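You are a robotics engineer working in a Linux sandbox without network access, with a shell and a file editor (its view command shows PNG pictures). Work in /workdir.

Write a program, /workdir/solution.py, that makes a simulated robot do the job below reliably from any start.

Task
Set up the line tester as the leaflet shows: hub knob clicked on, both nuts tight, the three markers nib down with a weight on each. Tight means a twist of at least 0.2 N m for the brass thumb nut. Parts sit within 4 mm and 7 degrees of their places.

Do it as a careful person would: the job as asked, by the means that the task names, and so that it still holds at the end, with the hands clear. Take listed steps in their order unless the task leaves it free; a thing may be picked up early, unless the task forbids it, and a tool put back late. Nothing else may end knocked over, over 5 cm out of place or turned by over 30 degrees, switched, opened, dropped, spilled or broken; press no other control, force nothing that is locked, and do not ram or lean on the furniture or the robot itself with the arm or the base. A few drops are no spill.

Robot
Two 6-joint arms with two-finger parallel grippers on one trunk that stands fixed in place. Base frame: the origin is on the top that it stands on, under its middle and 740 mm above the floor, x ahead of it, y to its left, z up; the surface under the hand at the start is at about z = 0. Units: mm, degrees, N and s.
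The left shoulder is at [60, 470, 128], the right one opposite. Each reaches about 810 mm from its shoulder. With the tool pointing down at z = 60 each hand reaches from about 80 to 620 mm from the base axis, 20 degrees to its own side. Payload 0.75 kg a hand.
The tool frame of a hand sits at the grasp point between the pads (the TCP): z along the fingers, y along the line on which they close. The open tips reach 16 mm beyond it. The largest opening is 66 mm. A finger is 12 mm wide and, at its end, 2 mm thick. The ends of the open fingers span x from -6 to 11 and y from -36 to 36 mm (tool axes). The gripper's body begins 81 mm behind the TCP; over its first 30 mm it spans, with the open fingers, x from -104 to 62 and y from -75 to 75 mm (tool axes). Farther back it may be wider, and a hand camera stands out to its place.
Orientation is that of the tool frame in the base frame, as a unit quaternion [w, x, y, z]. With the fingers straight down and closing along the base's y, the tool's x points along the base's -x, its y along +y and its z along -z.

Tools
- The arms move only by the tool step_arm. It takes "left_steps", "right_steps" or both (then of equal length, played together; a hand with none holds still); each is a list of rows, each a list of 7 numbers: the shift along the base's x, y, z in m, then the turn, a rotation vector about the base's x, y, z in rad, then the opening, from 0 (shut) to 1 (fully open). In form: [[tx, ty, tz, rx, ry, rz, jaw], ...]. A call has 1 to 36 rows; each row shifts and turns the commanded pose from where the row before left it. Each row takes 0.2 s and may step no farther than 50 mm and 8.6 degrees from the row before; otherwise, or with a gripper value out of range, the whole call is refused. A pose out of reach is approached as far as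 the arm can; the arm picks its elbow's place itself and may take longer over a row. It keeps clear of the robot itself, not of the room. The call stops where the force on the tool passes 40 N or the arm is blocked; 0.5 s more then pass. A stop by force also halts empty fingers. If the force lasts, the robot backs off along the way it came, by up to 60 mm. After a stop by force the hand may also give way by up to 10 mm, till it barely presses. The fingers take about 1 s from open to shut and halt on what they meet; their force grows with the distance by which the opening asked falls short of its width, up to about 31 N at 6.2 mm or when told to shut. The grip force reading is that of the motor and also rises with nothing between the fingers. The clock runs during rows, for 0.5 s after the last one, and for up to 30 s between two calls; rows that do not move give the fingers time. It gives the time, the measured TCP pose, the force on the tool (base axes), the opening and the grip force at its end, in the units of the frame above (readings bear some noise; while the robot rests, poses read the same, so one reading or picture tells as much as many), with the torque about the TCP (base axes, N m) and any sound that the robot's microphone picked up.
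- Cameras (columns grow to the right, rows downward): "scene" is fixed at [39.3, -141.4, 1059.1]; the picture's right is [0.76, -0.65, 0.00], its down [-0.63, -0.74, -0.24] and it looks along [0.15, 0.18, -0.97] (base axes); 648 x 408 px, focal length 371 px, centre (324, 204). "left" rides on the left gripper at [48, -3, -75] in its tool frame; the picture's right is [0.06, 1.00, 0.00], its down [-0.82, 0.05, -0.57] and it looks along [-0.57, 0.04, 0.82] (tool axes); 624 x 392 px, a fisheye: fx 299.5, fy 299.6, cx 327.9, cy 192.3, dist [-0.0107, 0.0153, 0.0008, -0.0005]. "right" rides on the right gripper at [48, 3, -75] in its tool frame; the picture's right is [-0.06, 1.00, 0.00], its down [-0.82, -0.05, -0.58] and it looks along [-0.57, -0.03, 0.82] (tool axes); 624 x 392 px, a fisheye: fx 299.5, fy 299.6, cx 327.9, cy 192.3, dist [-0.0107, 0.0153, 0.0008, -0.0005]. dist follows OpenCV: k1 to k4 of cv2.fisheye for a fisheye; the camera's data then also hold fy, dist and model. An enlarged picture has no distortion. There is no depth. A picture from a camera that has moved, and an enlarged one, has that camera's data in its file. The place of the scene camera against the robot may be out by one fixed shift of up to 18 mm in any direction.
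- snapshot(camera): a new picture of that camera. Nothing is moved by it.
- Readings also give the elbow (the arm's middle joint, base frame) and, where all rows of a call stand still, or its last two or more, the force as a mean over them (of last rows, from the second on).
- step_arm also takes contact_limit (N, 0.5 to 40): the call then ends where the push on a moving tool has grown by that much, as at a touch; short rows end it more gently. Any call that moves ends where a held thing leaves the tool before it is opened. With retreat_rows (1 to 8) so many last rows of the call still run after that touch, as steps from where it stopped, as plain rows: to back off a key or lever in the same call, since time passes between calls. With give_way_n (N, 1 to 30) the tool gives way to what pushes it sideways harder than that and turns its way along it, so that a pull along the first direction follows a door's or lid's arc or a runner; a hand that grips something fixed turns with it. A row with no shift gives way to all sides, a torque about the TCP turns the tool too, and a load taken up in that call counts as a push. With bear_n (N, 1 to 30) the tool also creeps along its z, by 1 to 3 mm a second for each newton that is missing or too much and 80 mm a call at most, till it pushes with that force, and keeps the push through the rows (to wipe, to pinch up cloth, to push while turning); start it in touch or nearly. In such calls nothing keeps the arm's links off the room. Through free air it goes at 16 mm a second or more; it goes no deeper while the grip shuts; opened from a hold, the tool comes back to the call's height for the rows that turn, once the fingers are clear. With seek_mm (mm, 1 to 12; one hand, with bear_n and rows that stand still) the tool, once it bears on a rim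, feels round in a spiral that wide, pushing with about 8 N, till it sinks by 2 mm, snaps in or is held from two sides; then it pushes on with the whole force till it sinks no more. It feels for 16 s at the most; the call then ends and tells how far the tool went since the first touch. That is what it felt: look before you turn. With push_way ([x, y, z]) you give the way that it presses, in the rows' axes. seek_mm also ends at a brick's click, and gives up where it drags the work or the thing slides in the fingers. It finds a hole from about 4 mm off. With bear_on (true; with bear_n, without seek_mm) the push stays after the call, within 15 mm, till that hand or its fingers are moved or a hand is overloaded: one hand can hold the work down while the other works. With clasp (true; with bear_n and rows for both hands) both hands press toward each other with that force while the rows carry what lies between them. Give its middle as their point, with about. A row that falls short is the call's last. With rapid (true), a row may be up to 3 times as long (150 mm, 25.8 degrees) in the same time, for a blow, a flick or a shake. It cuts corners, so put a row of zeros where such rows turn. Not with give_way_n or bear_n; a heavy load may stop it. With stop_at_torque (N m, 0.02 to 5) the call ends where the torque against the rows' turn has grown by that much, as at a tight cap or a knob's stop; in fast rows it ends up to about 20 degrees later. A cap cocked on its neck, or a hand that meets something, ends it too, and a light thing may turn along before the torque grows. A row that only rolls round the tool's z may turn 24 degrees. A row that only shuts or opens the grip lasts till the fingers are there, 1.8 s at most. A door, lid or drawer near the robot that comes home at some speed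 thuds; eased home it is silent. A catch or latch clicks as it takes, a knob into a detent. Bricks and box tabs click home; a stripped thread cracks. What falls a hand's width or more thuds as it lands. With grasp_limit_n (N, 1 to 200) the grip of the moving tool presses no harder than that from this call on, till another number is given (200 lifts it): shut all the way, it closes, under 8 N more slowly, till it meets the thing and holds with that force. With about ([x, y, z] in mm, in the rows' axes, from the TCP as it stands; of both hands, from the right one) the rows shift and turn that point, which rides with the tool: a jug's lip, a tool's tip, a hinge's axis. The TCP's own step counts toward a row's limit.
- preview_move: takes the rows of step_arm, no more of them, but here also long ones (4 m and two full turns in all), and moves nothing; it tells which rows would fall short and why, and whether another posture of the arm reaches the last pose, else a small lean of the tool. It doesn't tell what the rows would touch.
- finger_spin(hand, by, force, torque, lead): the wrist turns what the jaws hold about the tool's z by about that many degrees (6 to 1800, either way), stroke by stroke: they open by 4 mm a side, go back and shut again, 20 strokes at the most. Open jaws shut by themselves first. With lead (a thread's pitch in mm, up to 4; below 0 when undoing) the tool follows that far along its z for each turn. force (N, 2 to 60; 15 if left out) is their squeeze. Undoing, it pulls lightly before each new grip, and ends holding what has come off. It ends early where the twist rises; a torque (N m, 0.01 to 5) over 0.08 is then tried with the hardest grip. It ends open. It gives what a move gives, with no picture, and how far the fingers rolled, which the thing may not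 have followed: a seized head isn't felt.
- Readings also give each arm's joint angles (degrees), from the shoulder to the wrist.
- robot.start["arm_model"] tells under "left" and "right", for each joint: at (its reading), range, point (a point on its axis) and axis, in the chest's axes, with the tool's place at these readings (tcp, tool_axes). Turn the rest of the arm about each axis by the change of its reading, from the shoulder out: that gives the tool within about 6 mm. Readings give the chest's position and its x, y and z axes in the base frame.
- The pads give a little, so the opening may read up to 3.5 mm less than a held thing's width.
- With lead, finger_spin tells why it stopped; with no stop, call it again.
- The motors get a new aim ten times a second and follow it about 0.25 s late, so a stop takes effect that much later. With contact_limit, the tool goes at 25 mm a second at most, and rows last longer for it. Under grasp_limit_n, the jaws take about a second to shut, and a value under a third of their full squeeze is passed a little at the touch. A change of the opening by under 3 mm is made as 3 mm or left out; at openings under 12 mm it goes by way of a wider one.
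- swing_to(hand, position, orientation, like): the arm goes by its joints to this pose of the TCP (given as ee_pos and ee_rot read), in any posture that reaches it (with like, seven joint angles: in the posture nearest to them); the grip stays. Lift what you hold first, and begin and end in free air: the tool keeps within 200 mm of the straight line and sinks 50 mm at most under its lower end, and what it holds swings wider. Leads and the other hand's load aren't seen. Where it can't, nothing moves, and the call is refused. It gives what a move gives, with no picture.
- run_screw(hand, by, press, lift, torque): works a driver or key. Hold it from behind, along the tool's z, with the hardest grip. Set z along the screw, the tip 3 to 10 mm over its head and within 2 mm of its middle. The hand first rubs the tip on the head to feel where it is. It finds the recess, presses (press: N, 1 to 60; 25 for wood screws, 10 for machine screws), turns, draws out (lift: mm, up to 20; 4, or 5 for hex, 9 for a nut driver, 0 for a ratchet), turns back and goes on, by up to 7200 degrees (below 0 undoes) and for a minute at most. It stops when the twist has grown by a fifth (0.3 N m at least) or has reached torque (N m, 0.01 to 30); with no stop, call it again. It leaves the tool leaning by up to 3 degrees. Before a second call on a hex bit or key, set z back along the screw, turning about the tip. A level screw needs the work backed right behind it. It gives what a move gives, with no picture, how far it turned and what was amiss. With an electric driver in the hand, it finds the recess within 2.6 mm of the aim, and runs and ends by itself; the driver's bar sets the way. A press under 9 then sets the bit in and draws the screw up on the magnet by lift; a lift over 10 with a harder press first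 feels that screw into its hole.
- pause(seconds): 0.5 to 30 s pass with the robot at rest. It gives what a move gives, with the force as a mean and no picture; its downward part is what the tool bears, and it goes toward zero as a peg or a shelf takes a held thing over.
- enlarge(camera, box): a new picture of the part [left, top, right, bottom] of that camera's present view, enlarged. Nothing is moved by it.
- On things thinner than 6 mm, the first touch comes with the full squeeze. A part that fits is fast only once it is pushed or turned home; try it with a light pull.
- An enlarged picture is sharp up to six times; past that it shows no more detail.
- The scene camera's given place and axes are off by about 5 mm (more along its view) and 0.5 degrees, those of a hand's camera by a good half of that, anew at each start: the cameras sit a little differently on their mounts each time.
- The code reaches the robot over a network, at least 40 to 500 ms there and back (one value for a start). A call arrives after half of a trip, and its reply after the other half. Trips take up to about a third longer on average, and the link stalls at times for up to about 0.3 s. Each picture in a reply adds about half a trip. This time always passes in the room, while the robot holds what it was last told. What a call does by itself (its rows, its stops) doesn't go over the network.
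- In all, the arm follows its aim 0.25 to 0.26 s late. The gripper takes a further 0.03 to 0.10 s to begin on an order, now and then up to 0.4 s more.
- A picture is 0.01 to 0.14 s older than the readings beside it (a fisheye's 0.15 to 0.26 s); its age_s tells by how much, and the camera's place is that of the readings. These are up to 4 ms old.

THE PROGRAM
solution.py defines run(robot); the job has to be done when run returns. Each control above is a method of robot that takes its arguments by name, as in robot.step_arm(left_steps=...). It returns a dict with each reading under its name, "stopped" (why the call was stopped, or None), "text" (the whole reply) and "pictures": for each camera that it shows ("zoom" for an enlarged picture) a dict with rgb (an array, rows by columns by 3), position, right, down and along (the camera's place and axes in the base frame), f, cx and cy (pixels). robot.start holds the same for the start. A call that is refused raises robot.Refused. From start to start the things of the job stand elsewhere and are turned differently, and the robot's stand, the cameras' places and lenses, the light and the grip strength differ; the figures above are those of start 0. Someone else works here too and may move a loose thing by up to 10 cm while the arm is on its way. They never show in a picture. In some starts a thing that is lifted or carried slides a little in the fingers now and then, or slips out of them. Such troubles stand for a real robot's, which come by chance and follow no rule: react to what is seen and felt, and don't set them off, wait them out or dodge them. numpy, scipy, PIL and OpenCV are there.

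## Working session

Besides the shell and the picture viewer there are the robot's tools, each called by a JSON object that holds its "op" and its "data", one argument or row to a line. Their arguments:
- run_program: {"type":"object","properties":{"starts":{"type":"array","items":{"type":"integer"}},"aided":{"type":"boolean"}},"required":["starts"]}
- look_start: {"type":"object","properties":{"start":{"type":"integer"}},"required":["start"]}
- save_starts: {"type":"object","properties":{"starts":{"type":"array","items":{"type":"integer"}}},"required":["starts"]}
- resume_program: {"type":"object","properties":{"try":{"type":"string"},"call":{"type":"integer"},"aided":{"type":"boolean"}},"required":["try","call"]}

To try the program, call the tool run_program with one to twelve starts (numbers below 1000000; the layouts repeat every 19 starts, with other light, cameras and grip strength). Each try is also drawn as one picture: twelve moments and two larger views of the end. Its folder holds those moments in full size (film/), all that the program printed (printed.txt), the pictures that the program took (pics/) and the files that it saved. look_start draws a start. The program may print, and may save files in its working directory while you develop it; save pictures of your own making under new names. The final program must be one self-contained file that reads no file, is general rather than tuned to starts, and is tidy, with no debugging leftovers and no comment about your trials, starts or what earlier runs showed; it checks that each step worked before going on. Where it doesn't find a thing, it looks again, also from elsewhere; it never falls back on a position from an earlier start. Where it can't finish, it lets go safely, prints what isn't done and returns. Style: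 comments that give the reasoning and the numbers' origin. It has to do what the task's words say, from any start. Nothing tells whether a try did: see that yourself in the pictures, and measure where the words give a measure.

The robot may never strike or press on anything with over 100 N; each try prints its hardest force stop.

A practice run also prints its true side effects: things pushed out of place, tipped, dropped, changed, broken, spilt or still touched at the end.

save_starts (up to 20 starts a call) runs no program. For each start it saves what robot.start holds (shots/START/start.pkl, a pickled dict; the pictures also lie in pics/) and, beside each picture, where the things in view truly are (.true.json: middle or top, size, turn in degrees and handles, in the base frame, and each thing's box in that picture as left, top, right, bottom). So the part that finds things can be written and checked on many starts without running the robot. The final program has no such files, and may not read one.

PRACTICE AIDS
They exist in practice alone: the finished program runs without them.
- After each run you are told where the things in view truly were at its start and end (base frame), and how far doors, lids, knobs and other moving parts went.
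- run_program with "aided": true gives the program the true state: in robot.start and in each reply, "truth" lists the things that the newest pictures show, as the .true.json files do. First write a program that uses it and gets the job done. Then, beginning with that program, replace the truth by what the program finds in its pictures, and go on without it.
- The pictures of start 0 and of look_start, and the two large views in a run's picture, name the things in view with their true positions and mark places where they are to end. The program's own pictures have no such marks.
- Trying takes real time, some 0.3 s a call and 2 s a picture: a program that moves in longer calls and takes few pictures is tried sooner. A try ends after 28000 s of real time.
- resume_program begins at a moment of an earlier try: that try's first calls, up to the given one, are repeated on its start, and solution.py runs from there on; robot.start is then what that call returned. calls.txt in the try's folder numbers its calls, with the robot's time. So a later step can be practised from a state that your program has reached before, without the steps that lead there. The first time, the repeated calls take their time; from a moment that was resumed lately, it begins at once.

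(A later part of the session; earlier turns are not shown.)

```bash
cd /workdir && cat src/30_kit.py src/40_arm.py src/45_hand.py
```

```text
# ---------------------------------------------------------------------------
# The kit. Its sizes were measured in close-ups, to about 0.3 mm. The tester's frame lies on the
# bench under the spindle, with the coloured dots toward -x. A part's frame lies in the middle of
# its foot, with z up as the leaflet has it mounted.
# ---------------------------------------------------------------------------

BOARD_TOP, PLATE_TOP, SPINDLE_TOP, POST_TOP = 9, 21, 41, 109
POSTS, HOLES, DOT_X = (-114, 114), (74, 34, -55), -86

BOARD = Body([Box((-179.7, -380, 0), (139.7, 380, BOARD_TOP))])
PLATE = Body([Box((-94.6, -134.7, BOARD_TOP), (94.6, 134.7, PLATE_TOP)),
              Drum(4, PLATE_TOP, SPINDLE_TOP, (0, 1.5), foot_seen=False),
              *[Drum(4, PLATE_TOP, POST_TOP, (0, 1), (0, y), foot_seen=False) for y in POSTS],
              *[Mark(5.3, PLATE_TOP, at=(DOT_X, y)) for y in HOLES]])
HOLDERS = [Body([Box((-107, 198, BOARD_TOP), (-73, 352, 64), seen=False)]),  # the markers' block
           Body([Drum(30, BOARD_TOP, 39, at=(50, -270), seen=False),  # the card's stand and its peg
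                 Drum(6, 39, 47, at=(50, -270), seen=False)]),
           Body([Box((-176, y - 7, BOARD_TOP), (-124, y + 7, 19), seen=False) for y in (-70, 70)])]  # bridge rests
KEEP_OFF = [Body([Hull(np.vstack([circle(r, z, 12, (-20, -560))[0] for r, z in ((118, 0), (85, 55))]))]),  # cloth
            Body([Hull([(x, y, z) for x, z in ((163, 0), (298, 282), (330, 0)) for y in (-20, 412)])])]  # leaflet

# How a part may be found resting: (tilt of its axis in degrees, height over what is under it,
# number of headings to try). 26 degrees is a part with one side on the board's edge.
STANDS = [(0, 0, 1)]
TUMBLES = [(0, 0, 1), (26, 0, 8), (90, 0, 16), (180, 0, 1)]


class Kind(Body):
    """A sort of part. It is gripped across width, at one of the heights in grips."""

    def __init__(self, name, colour, shapes, width, grips, stances, seldom=(), count=1):
        super().__init__(shapes)
        self.name, self.colour, self.count = name, colour, count
        self.width, self.grips, self.stances, self.seldom = width, grips, stances, seldom
        self.height, self.middle = self.corners[:, 2].max(), self.middle * Z
        self.kind, self.mounted = self, False


RING = Kind('bearing ring', 'yellow', [Drum(16, 0, 8), Mark(4.5, 8, 1, 1), Mark(4.5, 0, -1, 1)],
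            32, (8, 9.5), [(0, 0, 1), (26, 0, 12)], [(50, 0, 12), (90, 0, 16)])
TURNTABLE = Kind('turntable', 'grey', [Drum(85, 0, 8), Drum(8, 8, 30, (0, 1.5), foot_seen=False)],
                 16, (19,), STANDS, [(5, 0, 12), (10, 0, 12)])
CARD = Kind('card', 'grey', [Drum(80, 0, 2), Mark(8.75, 2)],
            2, (), [(0, 30, 1)], [(0, 0, 1), (8, 0, 12), (16, 0, 12)])
KNOB = Kind('hub knob', 'red', [Drum(14, 0, 24, (0, 1.5)), Mark(8.2, 0, -1, 1)], 28, (14,), TUMBLES)
SLEEVE = Kind('sleeve', 'grey', [Drum(10, 0, 58), Mark(4.5, 58, 1, 1), Mark(4.5, 0, -1, 1)],
              20, (44, 30), [(0, 0, 1), (90, 0, 15)], [(78, 0, 24)], count=2)
BRIDGE = Kind('bridge', 'yellow', [Box((-20, -130, 0), (20, 130, 12)),
                                   *[Mark(11.9, 12, 1, 1, (0, y)) for y in HOLES],
                                   *[Mark(4.75, 12, 1, 1, (0, y)) for y in POSTS]],
              40, (5,), [(0, 10, 1)], [(0, 0, 120), (0, 10, 120)])
NUT = Kind('nut', 'yellow', [Drum(13, 4, 16), Drum(8, 0, 4), Mark(4.3, 16), Mark(4.3, 0, -1)],
           26, (10,), TUMBLES, count=2)
BUSH = Kind('bush', 'grey', [Drum(15, 12, 28), Drum(11.5, 0, 12), Mark(8.5, 28, 1, 2), Mark(8.5, 0, -1)],
            30, (21,), TUMBLES, count=3)
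MARKERS = {colour: Kind(name + ' marker', colour, [Drum(8, 122, 138, (0, 1)), Drum(8, 18, 122), Drum(3, 0, 18, seen=False)],
                        16, (120,), [(0, 4, 1)], [(90, 0, 60), (82, 0, 60)])
           for name, colour in (('black', 'grey'), ('blue', 'blue'), ('red', 'red'))}
WEIGHT = Kind('weight', 'grey', [Drum(12.5, 13, 22, (0, 1.5)), Drum(12.5, 0, 13), Mark(8.4, 0, -1, 1)],
              25, (12,), TUMBLES, count=3)
FLAT = [TURNTABLE, CARD, BRIDGE]  # others may come to lie on these
SMALL = [RING, KNOB, SLEEVE, NUT, BUSH, *MARKERS.values(), WEIGHT]


@functools.lru_cache(None)
def surface(kind):
    """Points all over a part, near enough to each other that no post passes between them."""
    axes = (np.linspace(a, b, int((b - a) / 7) + 2) for a, b in zip(kind.corners.min(0), kind.corners.max(0)))
    grid = np.array(list(itertools.product(*axes)))
    return np.vstack([kind.corners, grid[kind.distance(grid) < 0.1]])
# ---------------------------------------------------------------------------
# The arm: kinematics, what its readings truly mean, and its moves.
# ---------------------------------------------------------------------------

UPPER_ARM, FOREARM, HAND = np.array([59.55, 0, 300]), 300.0, 199.7  # from robot.start['arm_model']


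class Kinematics:
    """Waist, shoulder, elbow, forearm roll, wrist pitch and tool roll, signed as on the right arm."""

    def __init__(self, start, side):
        model = start['arm_model'][side]
        self.shoulder = np.round(np.add(start['chest position'], model['point'][1]))
        self.signs = np.array([1, 0, 0, 1, 0, 1]) * (np.sign(model['axis'][0][2]) - 1) + 1
        self.limits = np.sort(np.delete(model['range'], 2, axis=0) * self.signs[:, None]) * DEG

    def from_reading(self, degrees):
        return np.delete(degrees, 2) * self.signs * DEG

    def to_reading(self, q):
        return np.insert(q * self.signs / DEG, 2, 0).tolist()

    def chain(self, q, longer=(0, 0)):
        """Elbow, wrist and tool pose."""
        R = rz(q[0]) @ ry(q[1])
        elbow = self.shoulder + R @ (UPPER_ARM + longer[0] * Z)
        R = R @ ry(q[2])
        wrist = elbow + R[:, 2] * (FOREARM + longer[1])
        R = R @ rz(q[3]) @ ry(q[4]) @ rz(q[5])
        return elbow, wrist, pose(wrist + R[:, 2] * HAND, R)

    def forward(self, q):
        return self.chain(q)[2]

    def inverse(self, T, near=None):
        """Joint angles for a tool pose, or None out of reach. The wrist is always bent the same way."""
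        wrist = T[:3, 3] - T[:3, 2] * HAND - self.shoulder
        upper, crook = np.hypot(UPPER_ARM[0], UPPER_ARM[2]), np.arctan2(UPPER_ARM[0], UPPER_ARM[2])
        cosine = (wrist @ wrist - upper ** 2 - FOREARM ** 2) / (2 * upper * FOREARM)
        if abs(cosine) > 1:
            return None
        waist, elbow = np.arctan2(wrist[1], wrist[0]), np.arccos(cosine)
        lean = (np.arctan2(np.hypot(wrist[0], wrist[1]), wrist[2])
                - np.arctan2(FOREARM * np.sin(elbow), upper + FOREARM * cosine))
        M = (rz(waist) @ ry(lean + elbow)).T @ T[:3, :3]
        q = np.array([waist, lean - crook, elbow + crook, np.arctan2(M[1, 2], M[0, 2]),
                      np.arccos(np.clip(M[2, 2], -1, 1)), np.arctan2(M[2, 1], -M[2, 0])])
        return q if near is None else near + (q - near + np.pi) % (2 * np.pi) - np.pi

    def room(self, q):
        """Degrees to the nearest joint stop, to a straight elbow or to a straight wrist."""
        if q is None:
            return -99.0
        stops = min((q - self.limits[:, 0]).min(), (self.limits[:, 1] - q).min())
        return min(stops / DEG, (q[2] / DEG - 24) * 0.6, q[4] / DEG - 14)


class Calibration:
    """Where the tool truly is for a given reading: a Kalman filter fed by the hand's camera.

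    The state: six joint offsets, the sag of shoulder, elbow and wrist, two link lengths, the
    arm's place against the tester, the tool's seat on the wrist, and a local rest that is
    forgotten as the arm moves on.
    """

    LOCAL = np.r_[[0.7] * 3, [0.15 * DEG] * 3]
    DOUBT = np.r_[[2.5 * DEG] * 6, [0.7 * DEG] * 3, 3, 3, 12, 12, 2, [1] * 3, [0.4 * DEG] * 3, LOCAL]

    def __init__(self, kinematics):
        self.kinematics, self.where = kinematics, None
        self.state, self.covariance = np.zeros(len(self.DOUBT)), np.diag(self.DOUBT ** 2)

    def true_pose(self, q, state=None):
        s = self.state if state is None else state
        sag = s[6:9] * [np.sin(q[1] + 0.2) + 0.6 * np.sin(q[1] + q[2]), np.sin(q[1] + q[2]),
                        np.cos(q[1] + q[2]) * np.sin(q[4]) + np.sin(q[1] + q[2]) * np.cos(q[3]) * np.cos(q[4])]
        T = self.kinematics.chain(q + s[:6] + [0, sag[0], sag[1], 0, sag[2], 0], s[9:11])[2]
        T = pose(s[11:14]) @ T @ pose(s[14:17], rot(s[17:20]))
        return twist(s[20:], T[:3, 3]) @ T

    def joints_for(self, T, near=None, rounds=3):
        """The joint readings at which the tool truly has this pose, or None out of reach."""
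        aim = T
        for _ in range(rounds):
            q = self.kinematics.inverse(aim, near)
            if q is None:
                return None
            aim = aim @ inv(self.true_pose(q)) @ T
        return self.kinematics.inverse(aim, q)

    def move_to(self, q):
        kept = 1.0 if self.where is None else np.exp(-length((q - self.where) * [1, 1, 1, 0.5, 0.5, 0.3]) / 0.6)
        scale = np.r_[np.ones(20), np.full(6, kept)]
        self.state, self.where = self.state * scale, q
        self.covariance = self.covariance * np.outer(scale, scale)
        self.covariance[20:, 20:] += np.diag(self.LOCAL ** 2) * (1.03 - kept ** 2)

    def rates(self, q):
        T = self.true_pose(q)
        return np.array([difference(self.true_pose(q, self.state + step), T) / step.max()
                         for step in np.diag(self.DOUBT * 1e-3)]).T

    def doubt(self, q):
        """The expected error of the tool's pose, as the freedom of a fit."""
        H = self.rates(q)
        return np.linalg.cholesky(H @ self.covariance @ H.T).T

    def learn(self, q, seen, spread):
        before = self.state
        spread = spread + np.diag(np.r_[[0.1] * 3, [0.02 * DEG] * 3] ** 2)
        for _ in range(3):
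            H = self.rates(q)
            gain = self.covariance @ H.T @ np.linalg.inv(H @ self.covariance @ H.T + spread)
            self.state = before + gain @ (difference(seen, self.true_pose(q)) + H @ (self.state - before))
        rest = np.eye(len(before)) - gain @ H
        self.covariance = rest @ self.covariance @ rest.T + gain @ spread @ gain.T


class Lens:
    """Turns a wanted field of view into the box that enlarge takes."""

    def __init__(self, picture):
        self.focal = np.array([picture['f'], picture.get('fy', picture['f'])])
        self.centre = np.array([picture['cx'], picture['cy']])
        self.size = np.array(np.shape(picture['rgb'])[1::-1])
        self.fisheye = picture.get('model') == 'fisheye'

    def covers(self, direction):
        off_axis = unit(direction[:2]) * angle(direction, Z)
        return bool(np.all(np.abs(off_axis * self.focal) < self.size / 2))

    def box(self, direction, half):
        """A flat box about a direction in the camera's axes; the picture comes back taller."""
        middle = direction[:2] / max(direction[2], 0.2 * length(direction))
        flat = middle + np.array([[-half, 0], [0, 0], [half, 0]])
        if self.fisheye:
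            radius = np.linalg.norm(flat, axis=1, keepdims=True) + 1e-9
            flat = flat * np.arctan(radius) / radius
        pixels = flat * self.focal + self.centre
        row = np.clip((pixels[:, 1].min() + pixels[:, 1].max()) / 2, 1, self.size[1] - 1)
        left = np.clip(pixels[0, 0], 0, self.size[0] - 40)
        right = np.clip(pixels[2, 0], left + 40, self.size[0])
        return [int(round(v)) for v in (left, row - 1, right, row + 1)]
# ---------------------------------------------------------------------------
# The hand: its shape, its moves and its camera.
# ---------------------------------------------------------------------------

OPEN = 66.0
# Sections through a finger, measured with the other hand's camera: z, the span of x, and the
# inner and outer face counted from half the opening.
FINGER = np.array([(15.6, -1.5, 8.5, 0, 1.7), (-4.4, -8.7, 11.8, 0.5, 12.2), (-38, -20, 17, 3, 21),
                   (-50, -27, 27, 3, 23), (-78, -19, 19, 3, 23)])
# The fingers' rail, its drive, the two cameras and the wrist.
PALM = [Box((-20, -75, -108), (20, 75, -80)), Box((0, -30, -108), (38, 30, -80)),
        Box((43, -13, -95), (63, 13, -70)), Box((-104, -22, -140), (-55, 22, -92)),
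        Box((-33, -33, -230), (33, 33, -108))]
PAD = np.array([2.5, 0, 9])  # where on the pads a part's axis is to lie


class Trouble(Exception):
    """A step did not go as planned. It is tried again after a fresh look at the bench."""


@functools.lru_cache(None)
def gripper(opening):
    """The gripper as solids, to tell what it hides."""
    sections = [[(x, opening / 2 + y, z) for x in (x0 - 1, x1 + 1) for y in (y0 - 0.5, y1 + 1)]
                for z, x0, x1, y0, y1 in FINGER + [1, 0, 0, 0, 0]]
    fingers = [Hull(np.array(a + b) * [1, side, 1]) for a, b in zip(sections, sections[1:]) for side in (-1, 1)]
    return Body(fingers + [PALM[0], *PALM[3:]])


@functools.lru_cache(None)
def gripper_skin(opening):
    """Points on the gripper, and the room that each wants: none at the tips, 7 mm at the palm."""
    points = []
    for z in (15.6, 12, 8, 4, 0, -4.4, -10, -16, -23, -30, -38, -44, -50, -60, -70):
        x0, x1, y0, y1 = (np.interp(-z, -FINGER[:, 0], FINGER[:, k]) for k in range(1, 5))
        points += [(x, side * (opening / 2 + y), z) for x in np.linspace(x0, x1, 3 if z > 0 else 5)
                   for y in (y0, y1) for side in (-1, 1)]
    for box in PALM:
        grid = np.array(list(itertools.product(*(np.linspace(a, b, int((b - a) / 22) + 2)
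                                                 for a, b in zip(box.low, box.high)))))
        points += grid[box.distance(grid) > -1].tolist()
    points = np.array(points)
    return points, np.interp(-points[:, 2], (-16, 10, 80), (0, 1, 7))


def eased(count):
    return (1 - np.cos(np.arange(1, count + 1) * np.pi / count)) / 2


def droop(q):
    """How far the arm's own weight turns each joint past its command (command against reading)."""
    forearm = q[1] + q[2]
    return DEG * np.array([0, 0.8 * np.sin(q[1] + 0.2) + 0.5 * np.sin(forearm) + 0.1, 0.4 * np.sin(forearm),
                           -0.7 * np.sin(forearm) * np.sin(q[3]) * np.sin(q[4]),
                           0.7 * (np.cos(forearm) * np.sin(q[4]) + np.sin(forearm) * np.cos(q[3]) * np.cos(q[4])), 0])


class Hand:
    """One arm. q is what its joints read, and T where its tool then truly is."""

    DRAG = np.array([0.18, 0.6, 0.28, 0.2, 0.2, 0.2]) * DEG  # friction stops a joint this far short
    REST = np.array([0, -18, 92, 0, 100, 0]) * DEG  # folded up beside the board, the tool 300 mm high

    def __init__(self, robot, side):
        self.robot, self.side = robot, side
        self.kinematics = Kinematics(robot.start, side)
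        self.calibration = Calibration(self.kinematics)
        self.q = self.kinematics.from_reading(robot.start[side + '_joint angles'])
        self.read(robot.start)
        picture = robot.start['pictures'][side]
        self.lens = Lens(picture)
        self.mount = self.given_mount = inv(self.kinematics.forward(self.q)) @ View(picture).T
        self.jaw, self.trim = OPEN, np.zeros(6)
        self.part = self.hold = None  # what is in the fingers, and its pose in the tool's frame
        self.lose_track()

    @property
    def T(self):
        return self.calibration.true_pose(self.q)

    def read(self, reply):
        axes = Rotation.from_quat(np.roll(reply[self.side + '_ee_rot'], -1)).as_matrix()
        q = self.kinematics.inverse(pose(reply[self.side + '_ee_pos'], axes),
                                    self.kinematics.from_reading(reply[self.side + '_joint angles']))
        self.q = self.q if q is None else q
        self.width = reply[self.side + '_grip_width']
        return reply

    def lose_track(self):
        """After a stop or a move of the robot's own, its command is known only from the readings."""
        self.wanted, self.heading, self.in_step = self.q, np.zeros(6), False
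        self.command = self.kinematics.forward(self.q - droop(self.q))

    def get_in_step(self):
        """Rows are relative; swing_to is the one call that sets the command outright."""
        if not self.in_step:
            try:
                self.read(self.robot.swing_to(
                    hand=self.side, position=self.command[:3, 3].tolist(), like=self.kinematics.to_reading(self.q),
                    orientation=np.roll(Rotation.from_matrix(self.command[:3, :3]).as_quat(), 1).tolist()))
                self.in_step = True
            except self.robot.Refused:
                pass  # the estimate is good to a few mm, which the next approach takes up

    def play(self, rows, **options):
        for k in range(0, len(rows), 36):
            steps = [[*map(float, row), self.jaw / OPEN] for row in rows[k:k + 36]]
            reply = self.read(self.robot.step_arm(**{self.side + '_steps': steps}, **options))
            if reply['stopped'] or 'out of reach' in reply['text']:
                self.lose_track()
                raise Trouble(f'the {self.side} arm stopped: {reply["stopped"] or "out of reach"}')
        return reply

    def follow(self, postures, still=1):
        """Goes through the postures, one a row, with the command set ahead by droop and friction."""
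        rows = []
        for q in postures:
            self.heading = np.clip(self.heading + (q - self.wanted) / (0.1 * DEG), -1, 1)
            command = self.kinematics.forward(q - droop(q) + self.heading * self.DRAG + self.trim)
            step = difference(command, self.command)
            count = int(max(length(step[:3]) / 48, length(step[3:]) / (8.4 * DEG))) + 1
            rows += [step * [1e-3, 1e-3, 1e-3, 1, 1, 1] / count] * count
            self.wanted, self.command = q, command
        return self.play(rows + [np.zeros(6)] * still)

    def swing(self, a, b, pace=22):
        """Postures from a to b, on average about pace mm apart at the hand, slow at both ends."""
        span = length((b - a) * [450, 450, 350, 200, 200, 220])
        return [a + (b - a) * share for share in eased(int(span / pace) + 2)] if span > 0.5 else []

    def joints_for(self, T, near=None):
        q = self.calibration.joints_for(T, self.wanted if near is None else near)
        if self.kinematics.room(q) < -3:
            raise Trouble(f'a pose is out of the {self.side} arm\'s reach')
        return q

    def glide(self, T, pace=8, still=1):
        """Moves the tool straight to T."""
        start = self.calibration.true_pose(self.wanted)
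        step = difference(T, start)
        count = int((length(step[:3]) + 150 * length(step[3:])) / pace) + 2
        return self.follow([self.joints_for(between(start, T, share)) for share in eased(count)], still)

    def approach(self, T, way=-Z):
        """Comes to T along way, and returns by how much the tool missed it.

        A joint with friction ends in the same place only if it comes from the same side. So each
        gets a short run-up in the sense in which it is to go on, and what it misses by is added
        to its command from then on.
        """
        q = self.joints_for(T)
        run = q - self.joints_for(pose(-12 * way) @ T, q)
        run = np.where(run < 0, -1, 1) * np.maximum(np.abs(run), 0.4 * DEG)
        self.follow(self.swing(self.wanted, q - run, 14) + [q - run * rest for rest in (1, 0.6, 0.3, 0.1, 0)], 2)
        # Only part of it: the encoders count in steps of 0.09 degrees, which is 0.7 mm at the hand.
        self.trim = np.clip(self.trim + 0.6 * (q - self.q), -2 * DEG, 2 * DEG)
        return difference(self.T, T)

    def set_jaw(self, opening):
        self.jaw = float(np.clip(opening, 0, OPEN))
        return self.play([np.zeros(6)] * 2)

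    def body(self):
        return gripper(round(self.width)).at(self.T)

    def links(self):
        """The upper arm and the forearm, as generous drums."""
        joints = [self.kinematics.shoulder, *self.kinematics.chain(self.q)[:2]]
        return [LINK.at(pose(a, align(Z, b - a))) for a, b in zip(joints, joints[1:])]

    def skin(self, q, opening):
        """Points on the gripper and in the forearm at a posture, and the room that each wants."""
        T = self.calibration.true_pose(q)
        points, room = gripper_skin(round(opening))
        forearm = np.linspace(self.kinematics.chain(q)[0], apply(T, -HAND * Z), 9)
        return np.vstack([apply(T, points), forearm]), np.r_[room, np.full(9, 50)]

    def look(self, point=None, radius=0):
        """A picture of so many mm round a point, or a wide one of all that lies ahead of the fingers."""
        if point is None:
            box = self.lens.box(np.array([0, -0.32, 1]), 0.95)
        else:
            local = apply(inv(self.T @ self.mount), point)
            box = self.lens.box(local, np.clip(radius / max(local[2], 1), 0.17, 0.95))
        view = View(self.robot.enlarge(camera=self.side, box=box)['pictures']['zoom'])
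        q = self.kinematics.inverse(view.T @ inv(self.given_mount), self.q)
        self.q = self.q if q is None else q
        self.calibration.move_to(self.q)
        return self.place(view)

    def place(self, view):
        view.T = self.T @ self.mount
        if self.part:
            self.part.T = self.T @ self.hold
        view.screens = [self.body()]
        return view

    def find_own_fingers(self):
        """The camera sits some mm off its given place; the fingertips' outline tells where."""
        sights = []
        for opening in (20, OPEN):
            self.set_jaw(opening)
            view = self.look(apply(self.T, 10 * Z), 52)
            view.T = self.given_mount
            near, far = (np.array([x, self.width / 2 - 0.16, 15.6]) for x in (8.5, -1.5))
            outer = near + 1.7 * Y
            outline = [(near, far), (near, outer), (far, far + (-7.2, 2, -20)), (outer, outer + (3.3, 10.5, -20))]
            edges = [line(a * (1, side, 1), b * (1, side, 1), 1.2) for a, b in outline for side in (-1, 1)]
            sights.append((view, *map(np.vstack, zip(*edges))))
        fits = []
        for offset in itertools.product((-2.5, 0, 2.5), (-2.5, 0, 2.5), (-2, 2)):
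            start = pose(self.given_mount[:3, :3] @ offset)
            fit = Fit([(v, apply(start, p), t) for v, p, t in sights], any_way(3, 0.1), self.given_mount[:3, 3], 7)
            fits.append((fit.share, fit.motion @ start))
        share, motion = max(fits, key=lambda entry: entry[0])
        if share > 0.7:
            self.mount = inv(motion) @ self.given_mount
        return share > 0.7


LINK = Body([Drum(55, -40, 340, seen=False)])
```

```bash
cd /workdir && cat src/48_search.py src/50_bench.py
```

```text
# ---------------------------------------------------------------------------
# Finding parts: every kind is tried in every stance on every 3 mm of the bench, in all pictures
# at once; the best places are then fitted.
# ---------------------------------------------------------------------------

CELL = 3


@functools.lru_cache(None)
def outlines(kind):
    """48 edge points and tangents of a part, seen from 0, 10, ... 180 degrees off its axis."""
    table = np.zeros((19, 2, 48, 3))
    for k in range(19):
        points, tangents = kind.edges(kind.middle + 500 * ry(k * 10 * DEG * (kind is not BRIDGE))[:, 2], 0.003)
        pick = np.linspace(0, len(points) - 1, 48).astype(int)
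        table[k] = points[pick] - kind.middle, tangents[pick]
    return table


def resting(kind, tilt, heading, point=(0, 0, 0)):
    """The pose of a part that rests with its middle over a point of a level surface."""
    T = pose(axes=rz(heading) @ ry(tilt)) @ pose(-kind.middle)
    return pose(point - apply(T, kind.corners)[:, 2].min() * Z) @ T


def stance_scores(view, parts, cells, shown):
    """How well each of the parts, moved from the origin to each cell, fits the picture's edges."""
    scale = view.f / np.median((cells[shown] - view.eye) @ view.T[:3, 2])
    maps = edge_maps(view, max(2, 0.8 * CELL * scale))
    # Print and folds have edges everywhere, so only what stands out from its surroundings counts.
    maps -= cv2.GaussianBlur(maps.mean(0), (0, 0), 8 * scale)
    maps = np.pad(maps * 100, ((0, 0), (250, 250), (250, 250))).astype(np.int8)
    strides = np.array([1, maps.shape[2]])
    own, centres = np.array([part.T[:3, :3].T for part in parts]), np.array([part.centre for part in parts])
    tables = np.array([outlines(part.kind) for part in parts])
    turned = np.array([part.kind is not BRIDGE for part in parts])[:, None, None]
    scores = np.zeros((*shown.shape, len(parts)), np.float32)
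    for i, j in itertools.product(range(0, shown.shape[0], 12), range(0, shown.shape[1], 12)):
        tile = np.s_[i:i + 12, j:j + 12]  # within these 36 mm a part looks the same
        spots = cells[tile][shown[tile]]
        if len(spots):
            middle = spots.mean(0)
            sight = unit(view.eye - middle - centres)
            across = unit(np.cross(own[:, 2], sight))
            axes = np.where(turned, np.stack([np.cross(across, own[:, 2]), across, own[:, 2]], 1), own)
            off_axis = np.round(np.arccos((sight * own[:, 2]).sum(1)) / (10 * DEG)).astype(int)
            edges = tables[np.arange(len(parts)), off_axis] @ axes[:, None]
            pixels, normals = view.normals(edges[:, 0] + centres[:, None] + middle, edges[:, 1])
            offsets = np.round(pixels - view.project(middle + centres)[:, None]).astype(int) @ strides
            offsets += direction(normals) * maps[0].size
            starts = (np.round(view.project(spots[:, None] + centres)).astype(int) + 250) @ strides
            scores[tile][shown[tile]] = maps.take(starts[..., None] + offsets, mode='clip').sum(2) / 4800
    return scores


def likely_parts(views, parts, cells, shown):
    """The best few places for each kind and tilt among parts, each with the views that show it."""
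    scores = sum(stance_scores(view, parts, cells, mask) for view, mask in zip(views, shown) if mask.any())
    scores /= np.sum(shown, axis=0)[..., None] + 0.5
    groups = [(part.kind, round(part.T[2, 2], 2)) for part in parts]
    for group in dict.fromkeys(groups):
        index = np.flatnonzero([each == group for each in groups])
        best = scores[..., index].max(2)
        peaks = np.argwhere((best == ndimage.maximum_filter(best, 7)) & (best > 0.15))
        left = 1 + 3 * group[0].count
        for i, j in sorted(peaks, key=lambda peak: -best[tuple(peak)])[:60]:
            seen_in = [view for view, mask in zip(views, shown) if mask[i, j]]
            part = parts[index[scores[i, j, index].argmax()]]
            part = part.at(pose(cells[i, j]) @ part.T)
            if has_colour(part, seen_in):
                yield part, seen_in
                left -= 1
            if not left:
                break


def end_for_end(part):
    return part.at(part.T @ twist(np.r_[0, 0, 0, np.pi * (Z if part.kind is BRIDGE else X)], part.middle))


def has_colour(part, views):
    corners = part.solids[0].hulls[0]
    points = apply(part.T, 0.7 * corners + 0.3 * corners.mean(0))
    votes = [view.colour(points) == part.colour for view in views if view.shows(points).all()]
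    return 2 * sum(votes) >= max(len(votes), 1)


def fit_part(part, views, others, moves, blur):
    """Moves a part onto its edges in the pictures. Its outline changes as it turns, hence twice."""
    for width in (blur, min(blur, 2)):
        sights = [(view, *visible_edges(view, [part], others, spacing=5, margin=0.7)) for view in views]
        fit = Fit(sights, moves, part.centre, width)
        part.T = fit.motion @ part.T
    return fit


def leeway(part, mm):
    """How a resting part may differ from where it is believed to be."""
    axis = part.T[:3, 2]
    if abs(axis[2]) < 0.05:
        turns = [8 * Z, 0.5 * np.cross(axis, Z)]
    elif abs(axis[2]) < 0.997:
        turns = [*(7 * part.T[:3, :2].T)]
    else:
        turns = [*(part.T[:3, :2].T * (1.5 if part.kind in MARKERS.values() else 0.1))]
    return freedom([mm * X, mm * Y, Z], np.array(turns + [2 * Z] * (part.kind is BRIDGE)) * DEG)


def evidence(fit):
    """Edges found count for a part, and edges missed against it."""
    return fit.hits.sum() - 0.45 * fit.count
# ---------------------------------------------------------------------------
# The bench: what stands where, and the ways of the hands over it.
# ---------------------------------------------------------------------------

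class Bench:
    def __init__(self, robot):
        self.robot = robot
        self.hands = [Hand(robot, side) for side in ('right', 'left')]
        self.lens = Lens(robot.start['pictures']['scene'])
        self.frame = None  # the tester's pose
        self.landmarks, self.holders, self.parts = [], [], []
        # The top itself, the mast over the base frame's origin, and the arms' feet.
        self.furniture = [Body([Box((-300, -900, -200), (900, 900, 0))]), Body([Drum(52, 0, 60), Drum(35, 60, 700)])]
        self.furniture += [Body([Drum(108, 0, 25), Drum(70, 25, 150)], pose(hand.kinematics.shoulder * [1, 1, 0]))
                           for hand in self.hands]

    def things(self, but=None):
        return [body for body in self.landmarks + self.holders + self.parts if body is not but]

    def other(self, hand):
        return self.hands[hand is self.hands[0]]

    def gaps(self, points, room, obstacles):
        """The least distance from the points to each obstacle that is within 30 mm or so."""
        gaps = [30.0]
        for body in obstacles:
            near = np.linalg.norm(points - body.centre, axis=1) < body.size + room + 30
            if near.any():
                gaps.append((body.distance(points[near]) - room[near]).min())
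        return np.array(gaps)

    def clearance(self, hand, q):
        points, room = hand.skin(q, hand.width if hand.part else max(hand.jaw, hand.width))
        if hand.part:
            load = apply(hand.calibration.true_pose(q) @ hand.hold, surface(hand.part.kind))
            points, room = np.vstack([points, load]), np.r_[room, np.zeros(len(load))]
        other = self.other(hand)
        return self.gaps(points, room, self.things(hand.part) + self.furniture + [other.body(), *other.links()]).min()

    def raised(self, hand, q, level):
        """The posture with the tool lifted to that level, and drawn in as far as reach demands."""
        T = hand.calibration.true_pose(q)
        if T[2, 3] < level:
            inward = unit((hand.kinematics.shoulder - T[:3, 3]) * [1, 1, 0])
            for pull in range(0, 200, 15):
                lifted = hand.calibration.joints_for(pose(pull * inward + (level - T[2, 3]) * Z) @ T, q, 1)
                if hand.kinematics.room(lifted) > 2:
                    return lifted
            return q - np.array([0, (level - T[2, 3]) / 400, 0, 0, 0, 0])
        return q

    def route(self, hand, goal):
        """The lowest way to a posture that keeps 20 mm from everything (less near its ends), and its shortfall."""
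        ends = [(hand.calibration.true_pose(q)[:3, 3], self.clearance(hand, q)) for q in (hand.wanted, goal)]
        best = None
        for level in (0, 110, 150, 190, 230, 270, 320, 370):
            stops = [hand.wanted, self.raised(hand, hand.wanted, level), self.raised(hand, goal, level), goal]
            way = [q for a, b in zip(stops, stops[1:]) for q in hand.swing(a, b)] or [goal]
            short = 0
            for q in way:
                here = hand.calibration.true_pose(q)[:3, 3]
                wanted = min(20, *(gap - 2 + 0.1 * length(here - end) for end, gap in ends))
                short = max(short, wanted - self.clearance(hand, q))
                if best and short >= best[1]:
                    break
            else:
                best = way, short
            if short == 0:
                break
        return best

    def travel(self, hand, goal):
        hand.get_in_step()
        way, short = self.route(hand, goal)
        if short > 10:
            raise Trouble(f'no free way for the {hand.side} arm')
        hand.trim = hand.trim / 2
        hand.follow(way, 3)

    def rest(self, hand):
        if length(hand.wanted - hand.REST) > 0.05:
            self.travel(hand, hand.REST)

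    def register(self, view, doubt):
        """Moves a view to where the board and the base plate fit it. Returns the fit."""
        given, best = view.T, None
        points, tangents = visible_edges(view, self.landmarks, self.holders + self.parts)
        if len(points) < 25:
            return None
        about, moves = doubt
        miss = np.sqrt(sum(np.mean(np.sum((view.project(apply(twist(move, about), points))
                                           - view.project(points)) ** 2, axis=1)) for move in moves))
        starts = search_turn(view, points, tangents, min(10, 3 * miss / view.f / DEG)) if miss > 6 else []
        screens = view.screens
        for start in [np.eye(4), *starts]:
            motion = start
            for blur in (np.clip(2 * miss, 2.5, 7), 2):
                view.T, view.screens = inv(motion) @ given, [body.at(inv(motion) @ body.T) for body in screens]
                sight = (view, *visible_edges(view, self.landmarks, self.holders + self.parts, margin=1))
                fit = Fit([sight], 3 * moves, about, blur)
                motion = motion @ fit.motion
            if best is None or fit.hits.sum() > best[0].hits.sum():
                best = fit, motion
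        fit, motion = best
        if fit.share < 0.4 or fit.hits.sum() < 20:
            fit, motion = None, np.eye(4)
        view.T, view.screens = inv(motion) @ given, [body.at(inv(motion) @ body.T) for body in screens]
        return fit

    def locate(self, hand, point=None, radius=0):
        """Takes a picture, and learns from the tester in it where the hand truly is."""
        view = hand.look(point, radius)
        fit = self.register(view, (hand.T[:3, 3], hand.calibration.doubt(hand.q)))
        if fit:
            hand.calibration.learn(hand.q, view.T @ inv(hand.mount), 2 * fit.spread)
        view.sure = fit is not None
        return hand.place(view)

    def find_tester(self, view):
        """Tries the board and the plate in every place within reach, facing the robot within 40 degrees."""
        edges = [line_ for body in (BOARD, PLATE) for line_ in body.shapes[0].edges(None, body.size / 16)]
        points, tangents = map(np.vstack, zip(*edges))
        maps = edge_maps(view, max(3, 11 * view.f / length(view.eye - 350 * X)))
        places = np.stack(np.meshgrid(np.arange(180, 560, 7), np.arange(-300, 300, 7), [0]), -1).reshape(-1, 1, 3)
        found = []
        for yaw in np.arange(-40, 40.1, 1.25) * DEG:
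            score = edge_scores(view, maps, *view.normals(places + points @ rz(yaw).T, tangents @ rz(yaw).T)).mean(1)
            found.append((score.max(), pose(places[score.argmax(), 0], rz(yaw))))
        fits = []
        for _, frame in sorted(found, key=lambda entry: -entry[0])[:5]:
            sight = (view, *visible_edges(view, [BOARD.at(frame), PLATE.at(frame)], spacing=4))
            fit = Fit([sight], freedom(np.eye(3) * 15, np.diag([0.7, 0.7, 2]) * DEG), frame[:3, 3], 3)
            moved = fit.motion @ frame
            fits.append((fit.share, pose(moved[:3, 3] * [1, 1, 0], rz(np.arctan2(moved[1, 0], moved[0, 0])))))
        share, self.frame = max(fits, key=lambda entry: entry[0])
        self.landmarks = [BOARD.at(self.frame), PLATE.at(self.frame)]
        self.holders = [body.at(self.frame) for body in HOLDERS + KEEP_OFF]
        return share

    def vantage(self, hand, point, distance, slope, swerve=0):
        """The posture from which the camera sees a point clear of the fingers, slope degrees from level."""
        toward = point - hand.kinematics.shoulder
        heading = rz(np.arctan2(toward[1], toward[0]) + swerve * DEG)
        eye = point - distance * (heading @ ry((90 + slope) * DEG))[:, 2]
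        axes = heading @ ry((100 + slope) * DEG)
        q = hand.calibration.joints_for(pose(eye - axes @ hand.mount[:3, 3], axes), rounds=1)
        return q if hand.kinematics.room(q) > 3 and self.clearance(hand, q) > 20 else None

    def scene_views(self):
        whole = View(self.robot.snapshot(camera='scene')['pictures']['scene'])
        given = whole.T
        arms = whole.screens = [body for hand in self.hands for body in (hand.body(), *hand.links())]
        if not self.register(whole, (self.frame[:3, 3], any_way(8, 0.4))):
            return []
        views = []
        for spot in itertools.product((-20,), (-330, -110, 110, 330), (0,)):
            local = apply(inv(whole.T) @ self.frame, spot)
            middle, half = whole.project(apply(self.frame, spot)), 210 * whole.f / local[2] * np.array([1.59, 1])
            box = np.clip([middle - half, middle + half], 0, whole.size)
            if np.all(box[1] - box[0] > 30):
                view = View(self.robot.enlarge(camera='scene', box=box.astype(int).ravel().tolist())['pictures']['zoom'])
                view.T, view.screens = whole.T @ inv(given) @ view.T, arms
                views.append(view)
        fit = Fit([(view, *visible_edges(view, self.landmarks, self.holders + self.parts)) for view in views],
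                  any_way(4, 0.3), self.frame[:3, 3], 2.5)
        for view in views:
            view.T = inv(fit.motion) @ view.T
        return views

    def hand_views(self, hand, spots):
        """Goes over each spot, and takes a picture of every spot that shows well from there."""
        views = []
        for spot in spots:
            postures = (self.vantage(hand, spot, distance, slope) for slope in (80, 70, 60, 90, 50)
                        for distance in (390, 340))
            q = next((q for q in postures if q is not None), None)
            if q is None:
                continue
            self.travel(hand, q)
            if hand.mount is hand.given_mount:
                hand.find_own_fingers()
            wide = self.locate(hand)
            for other in spots[wide.shows(spots)] if wide.sure else ():
                if unit(wide.eye - other)[2] > 0.7 and hand.lens.covers(apply(inv(wide.T), other)):
                    views.append(self.locate(hand, other, 230))
            for view in views:
                if length(view.eye - wide.eye) < 20:
                    hand.place(view)
        return views

    def heights(self, points, bodies):
        """The top of the highest of these level bodies under each point."""
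        top = np.zeros(len(points))
        for body in bodies:
            for shape in body.solids:
                z = shape.hulls[0][:, 2].max()
                over = shape.distance(apply(inv(body.T), points) * [1, 1, 0] + (z - 0.1) * Z) < 0
                top[over] = np.maximum(top[over], body.T[2, 3] + z)
        return top

    def is_borne(self, part):
        """Whether a part could rest so: on something, not in it, and propped up if it leans."""
        points = apply(part.T, surface(part.kind))
        if min(body.distance(points).min() for body in (self.furniture[0], self.landmarks[0], self.holders[-1])) < -3:
            return False
        gap = np.min([body.distance(points) for body in [self.furniture[0], *self.things(part)]], axis=0)
        touching = points[gap < 3, 2]
        return len(touching) > 0 and (np.ptp(touching) > 6 or not 0.12 < abs(part.T[2, 2]) < 0.99)

    def fit_resting(self, part, views, mm, blur):
        fit = fit_part(part, views, self.things(part), leeway(part, mm), blur)
        if 0.98 < abs(part.T[2, 2]) < 0.9999 and part.size < 40:  # small parts lean by 20 degrees or not at all
            upright = align(part.T[:3, 2], np.sign(part.T[2, 2]) * Z)
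            part.T = twist(np.r_[0, 0, 0, rotvec(upright)], part.centre) @ part.T
            fit = fit_part(part, views, self.things(part), leeway(part, 2), 2)
        return fit

    def find_parts(self, views, kinds, seldom=False, near=None):
        """Adds the parts of these kinds that show in the views to those that are known."""
        middle, half = ((-20, 0), (280, 480)) if near is None else (apply(inv(self.frame), near), (36, 36))
        grid = np.stack(np.meshgrid(*(np.arange(m - h, m + h, CELL) for m, h in zip(middle, half)), indexing='ij'), -1)
        cells = apply(self.frame, np.insert(grid, 2, 0, axis=2).reshape(-1, 3))
        level = [part for part in self.parts if part.kind in FLAT]
        tops = cells + (self.heights(cells, self.landmarks + self.holders + level)[:, None] + 14) * Z
        shown = [view.shows(tops, self.things(), border=12) for view in views]
        # Pictures from the same place tell the same, so a cell counts in the one it is most central in.
        off = [np.where(mask, np.abs(view.project(tops) / view.size - 0.5).max(1), 9) for view, mask in zip(views, shown)]
        for (a, view), (b, other) in itertools.permutations(enumerate(views), 2):
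            if length(view.eye - other.eye) < 20:
                shown[a] &= off[a] <= off[b]
        shown = [mask.reshape(grid.shape[:2]) for mask in shown]
        cells[:, 2] = self.heights(cells, self.landmarks + level)
        facing = np.arctan2(self.frame[1, 0], self.frame[0, 0])
        stances = [kind.at(resting(kind, tilt * DEG, facing + 2 * np.pi * k / count, lift * Z)) for kind in kinds
                   for tilt, lift, count in [*kind.stances, *(kind.seldom if seldom else ())] for k in range(count)]
        found = []
        for guess, seen_in in likely_parts(views, stances, cells.reshape(*grid.shape[:2], 3), shown):
            either_way = guess.kind is BRIDGE or abs(guess.T[2, 2]) < 0.3
            for part in [guess, end_for_end(guess)][:1 + either_way]:
                fit = self.fit_resting(part, seen_in, 4, 2.5)
                if evidence(fit) > 3 and self.is_borne(part):
                    found.append((evidence(fit) / len(seen_in) ** 0.5, part))
        for _, part in sorted(found, key=lambda entry: -entry[0]):
            points = apply(part.T, surface(part.kind))
            if self.missing(part.kind) and all(other.distance(points).min() > -3 for other in self.parts):
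                self.parts.append(part)
        return found

    def missing(self, kind):
        return kind.count - sum(part.kind is kind for part in self.parts)

    def survey(self):
        """Forgets where the loose parts were, and finds them anew with all three cameras."""
        self.parts = [part for part in self.parts if part.mounted]
        views = []
        for hand, side in zip(self.hands, (-1, 1)):
            spots = [(x, side * y, 0) for x, y in ((-130, 110), (90, 110), (70, 330), (-130, 330))]
            self.rest(self.other(hand))
            views += self.hand_views(hand, apply(self.frame, spots))
        self.rest(self.hands[1])
        views += self.scene_views()
        for kinds, seldom in itertools.product((FLAT, SMALL), (False, True)):
            kinds = [kind for kind in kinds if self.missing(kind)]
            if kinds:
                self.find_parts(views, kinds, seldom)
        return views

    def close_views(self, hand, part):
        """Pictures of a part from three sides, as far apart as the arm can manage."""
        views, ways = [], []
        postures = [self.vantage(hand, part.centre, 230, slope, swerve)
                    for slope in (45, 62, 80) for swerve in range(-180, 180, 30)]
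        eyes = [(q, (hand.calibration.true_pose(q) @ hand.mount)[:3, 3]) for q in postures if q is not None]
        eyes = [(q, unit(eye - part.centre)) for q, eye in eyes
                if not any(body.hides(part.centre[None], eye, 3)[0] for body in self.things(part))]
        for _ in range(min(3, len(eyes))):
            # First along its axis, which shows which end is which.
            q, way = max(eyes, key=lambda eye: min([angle(eye[1], way) for way in ways] or [abs(eye[1] @ part.T[:3, 2])]))
            ways.append(way)
            self.travel(hand, q)
            self.locate(hand)
            views.append(hand.look(part.centre, 70 + part.size))
        return views

    def inspect(self, hand, part):
        """Looks closely at a part that does not simply stand, and returns it as found."""
        views = self.close_views(hand, part)
        self.parts.remove(part)
        known = len(self.parts)
        self.find_parts(views, [part.kind], True, part.centre)
        if len(self.parts) == known:
            raise Trouble(f'the {part.name} is not where it was')
        return self.parts[known]
```

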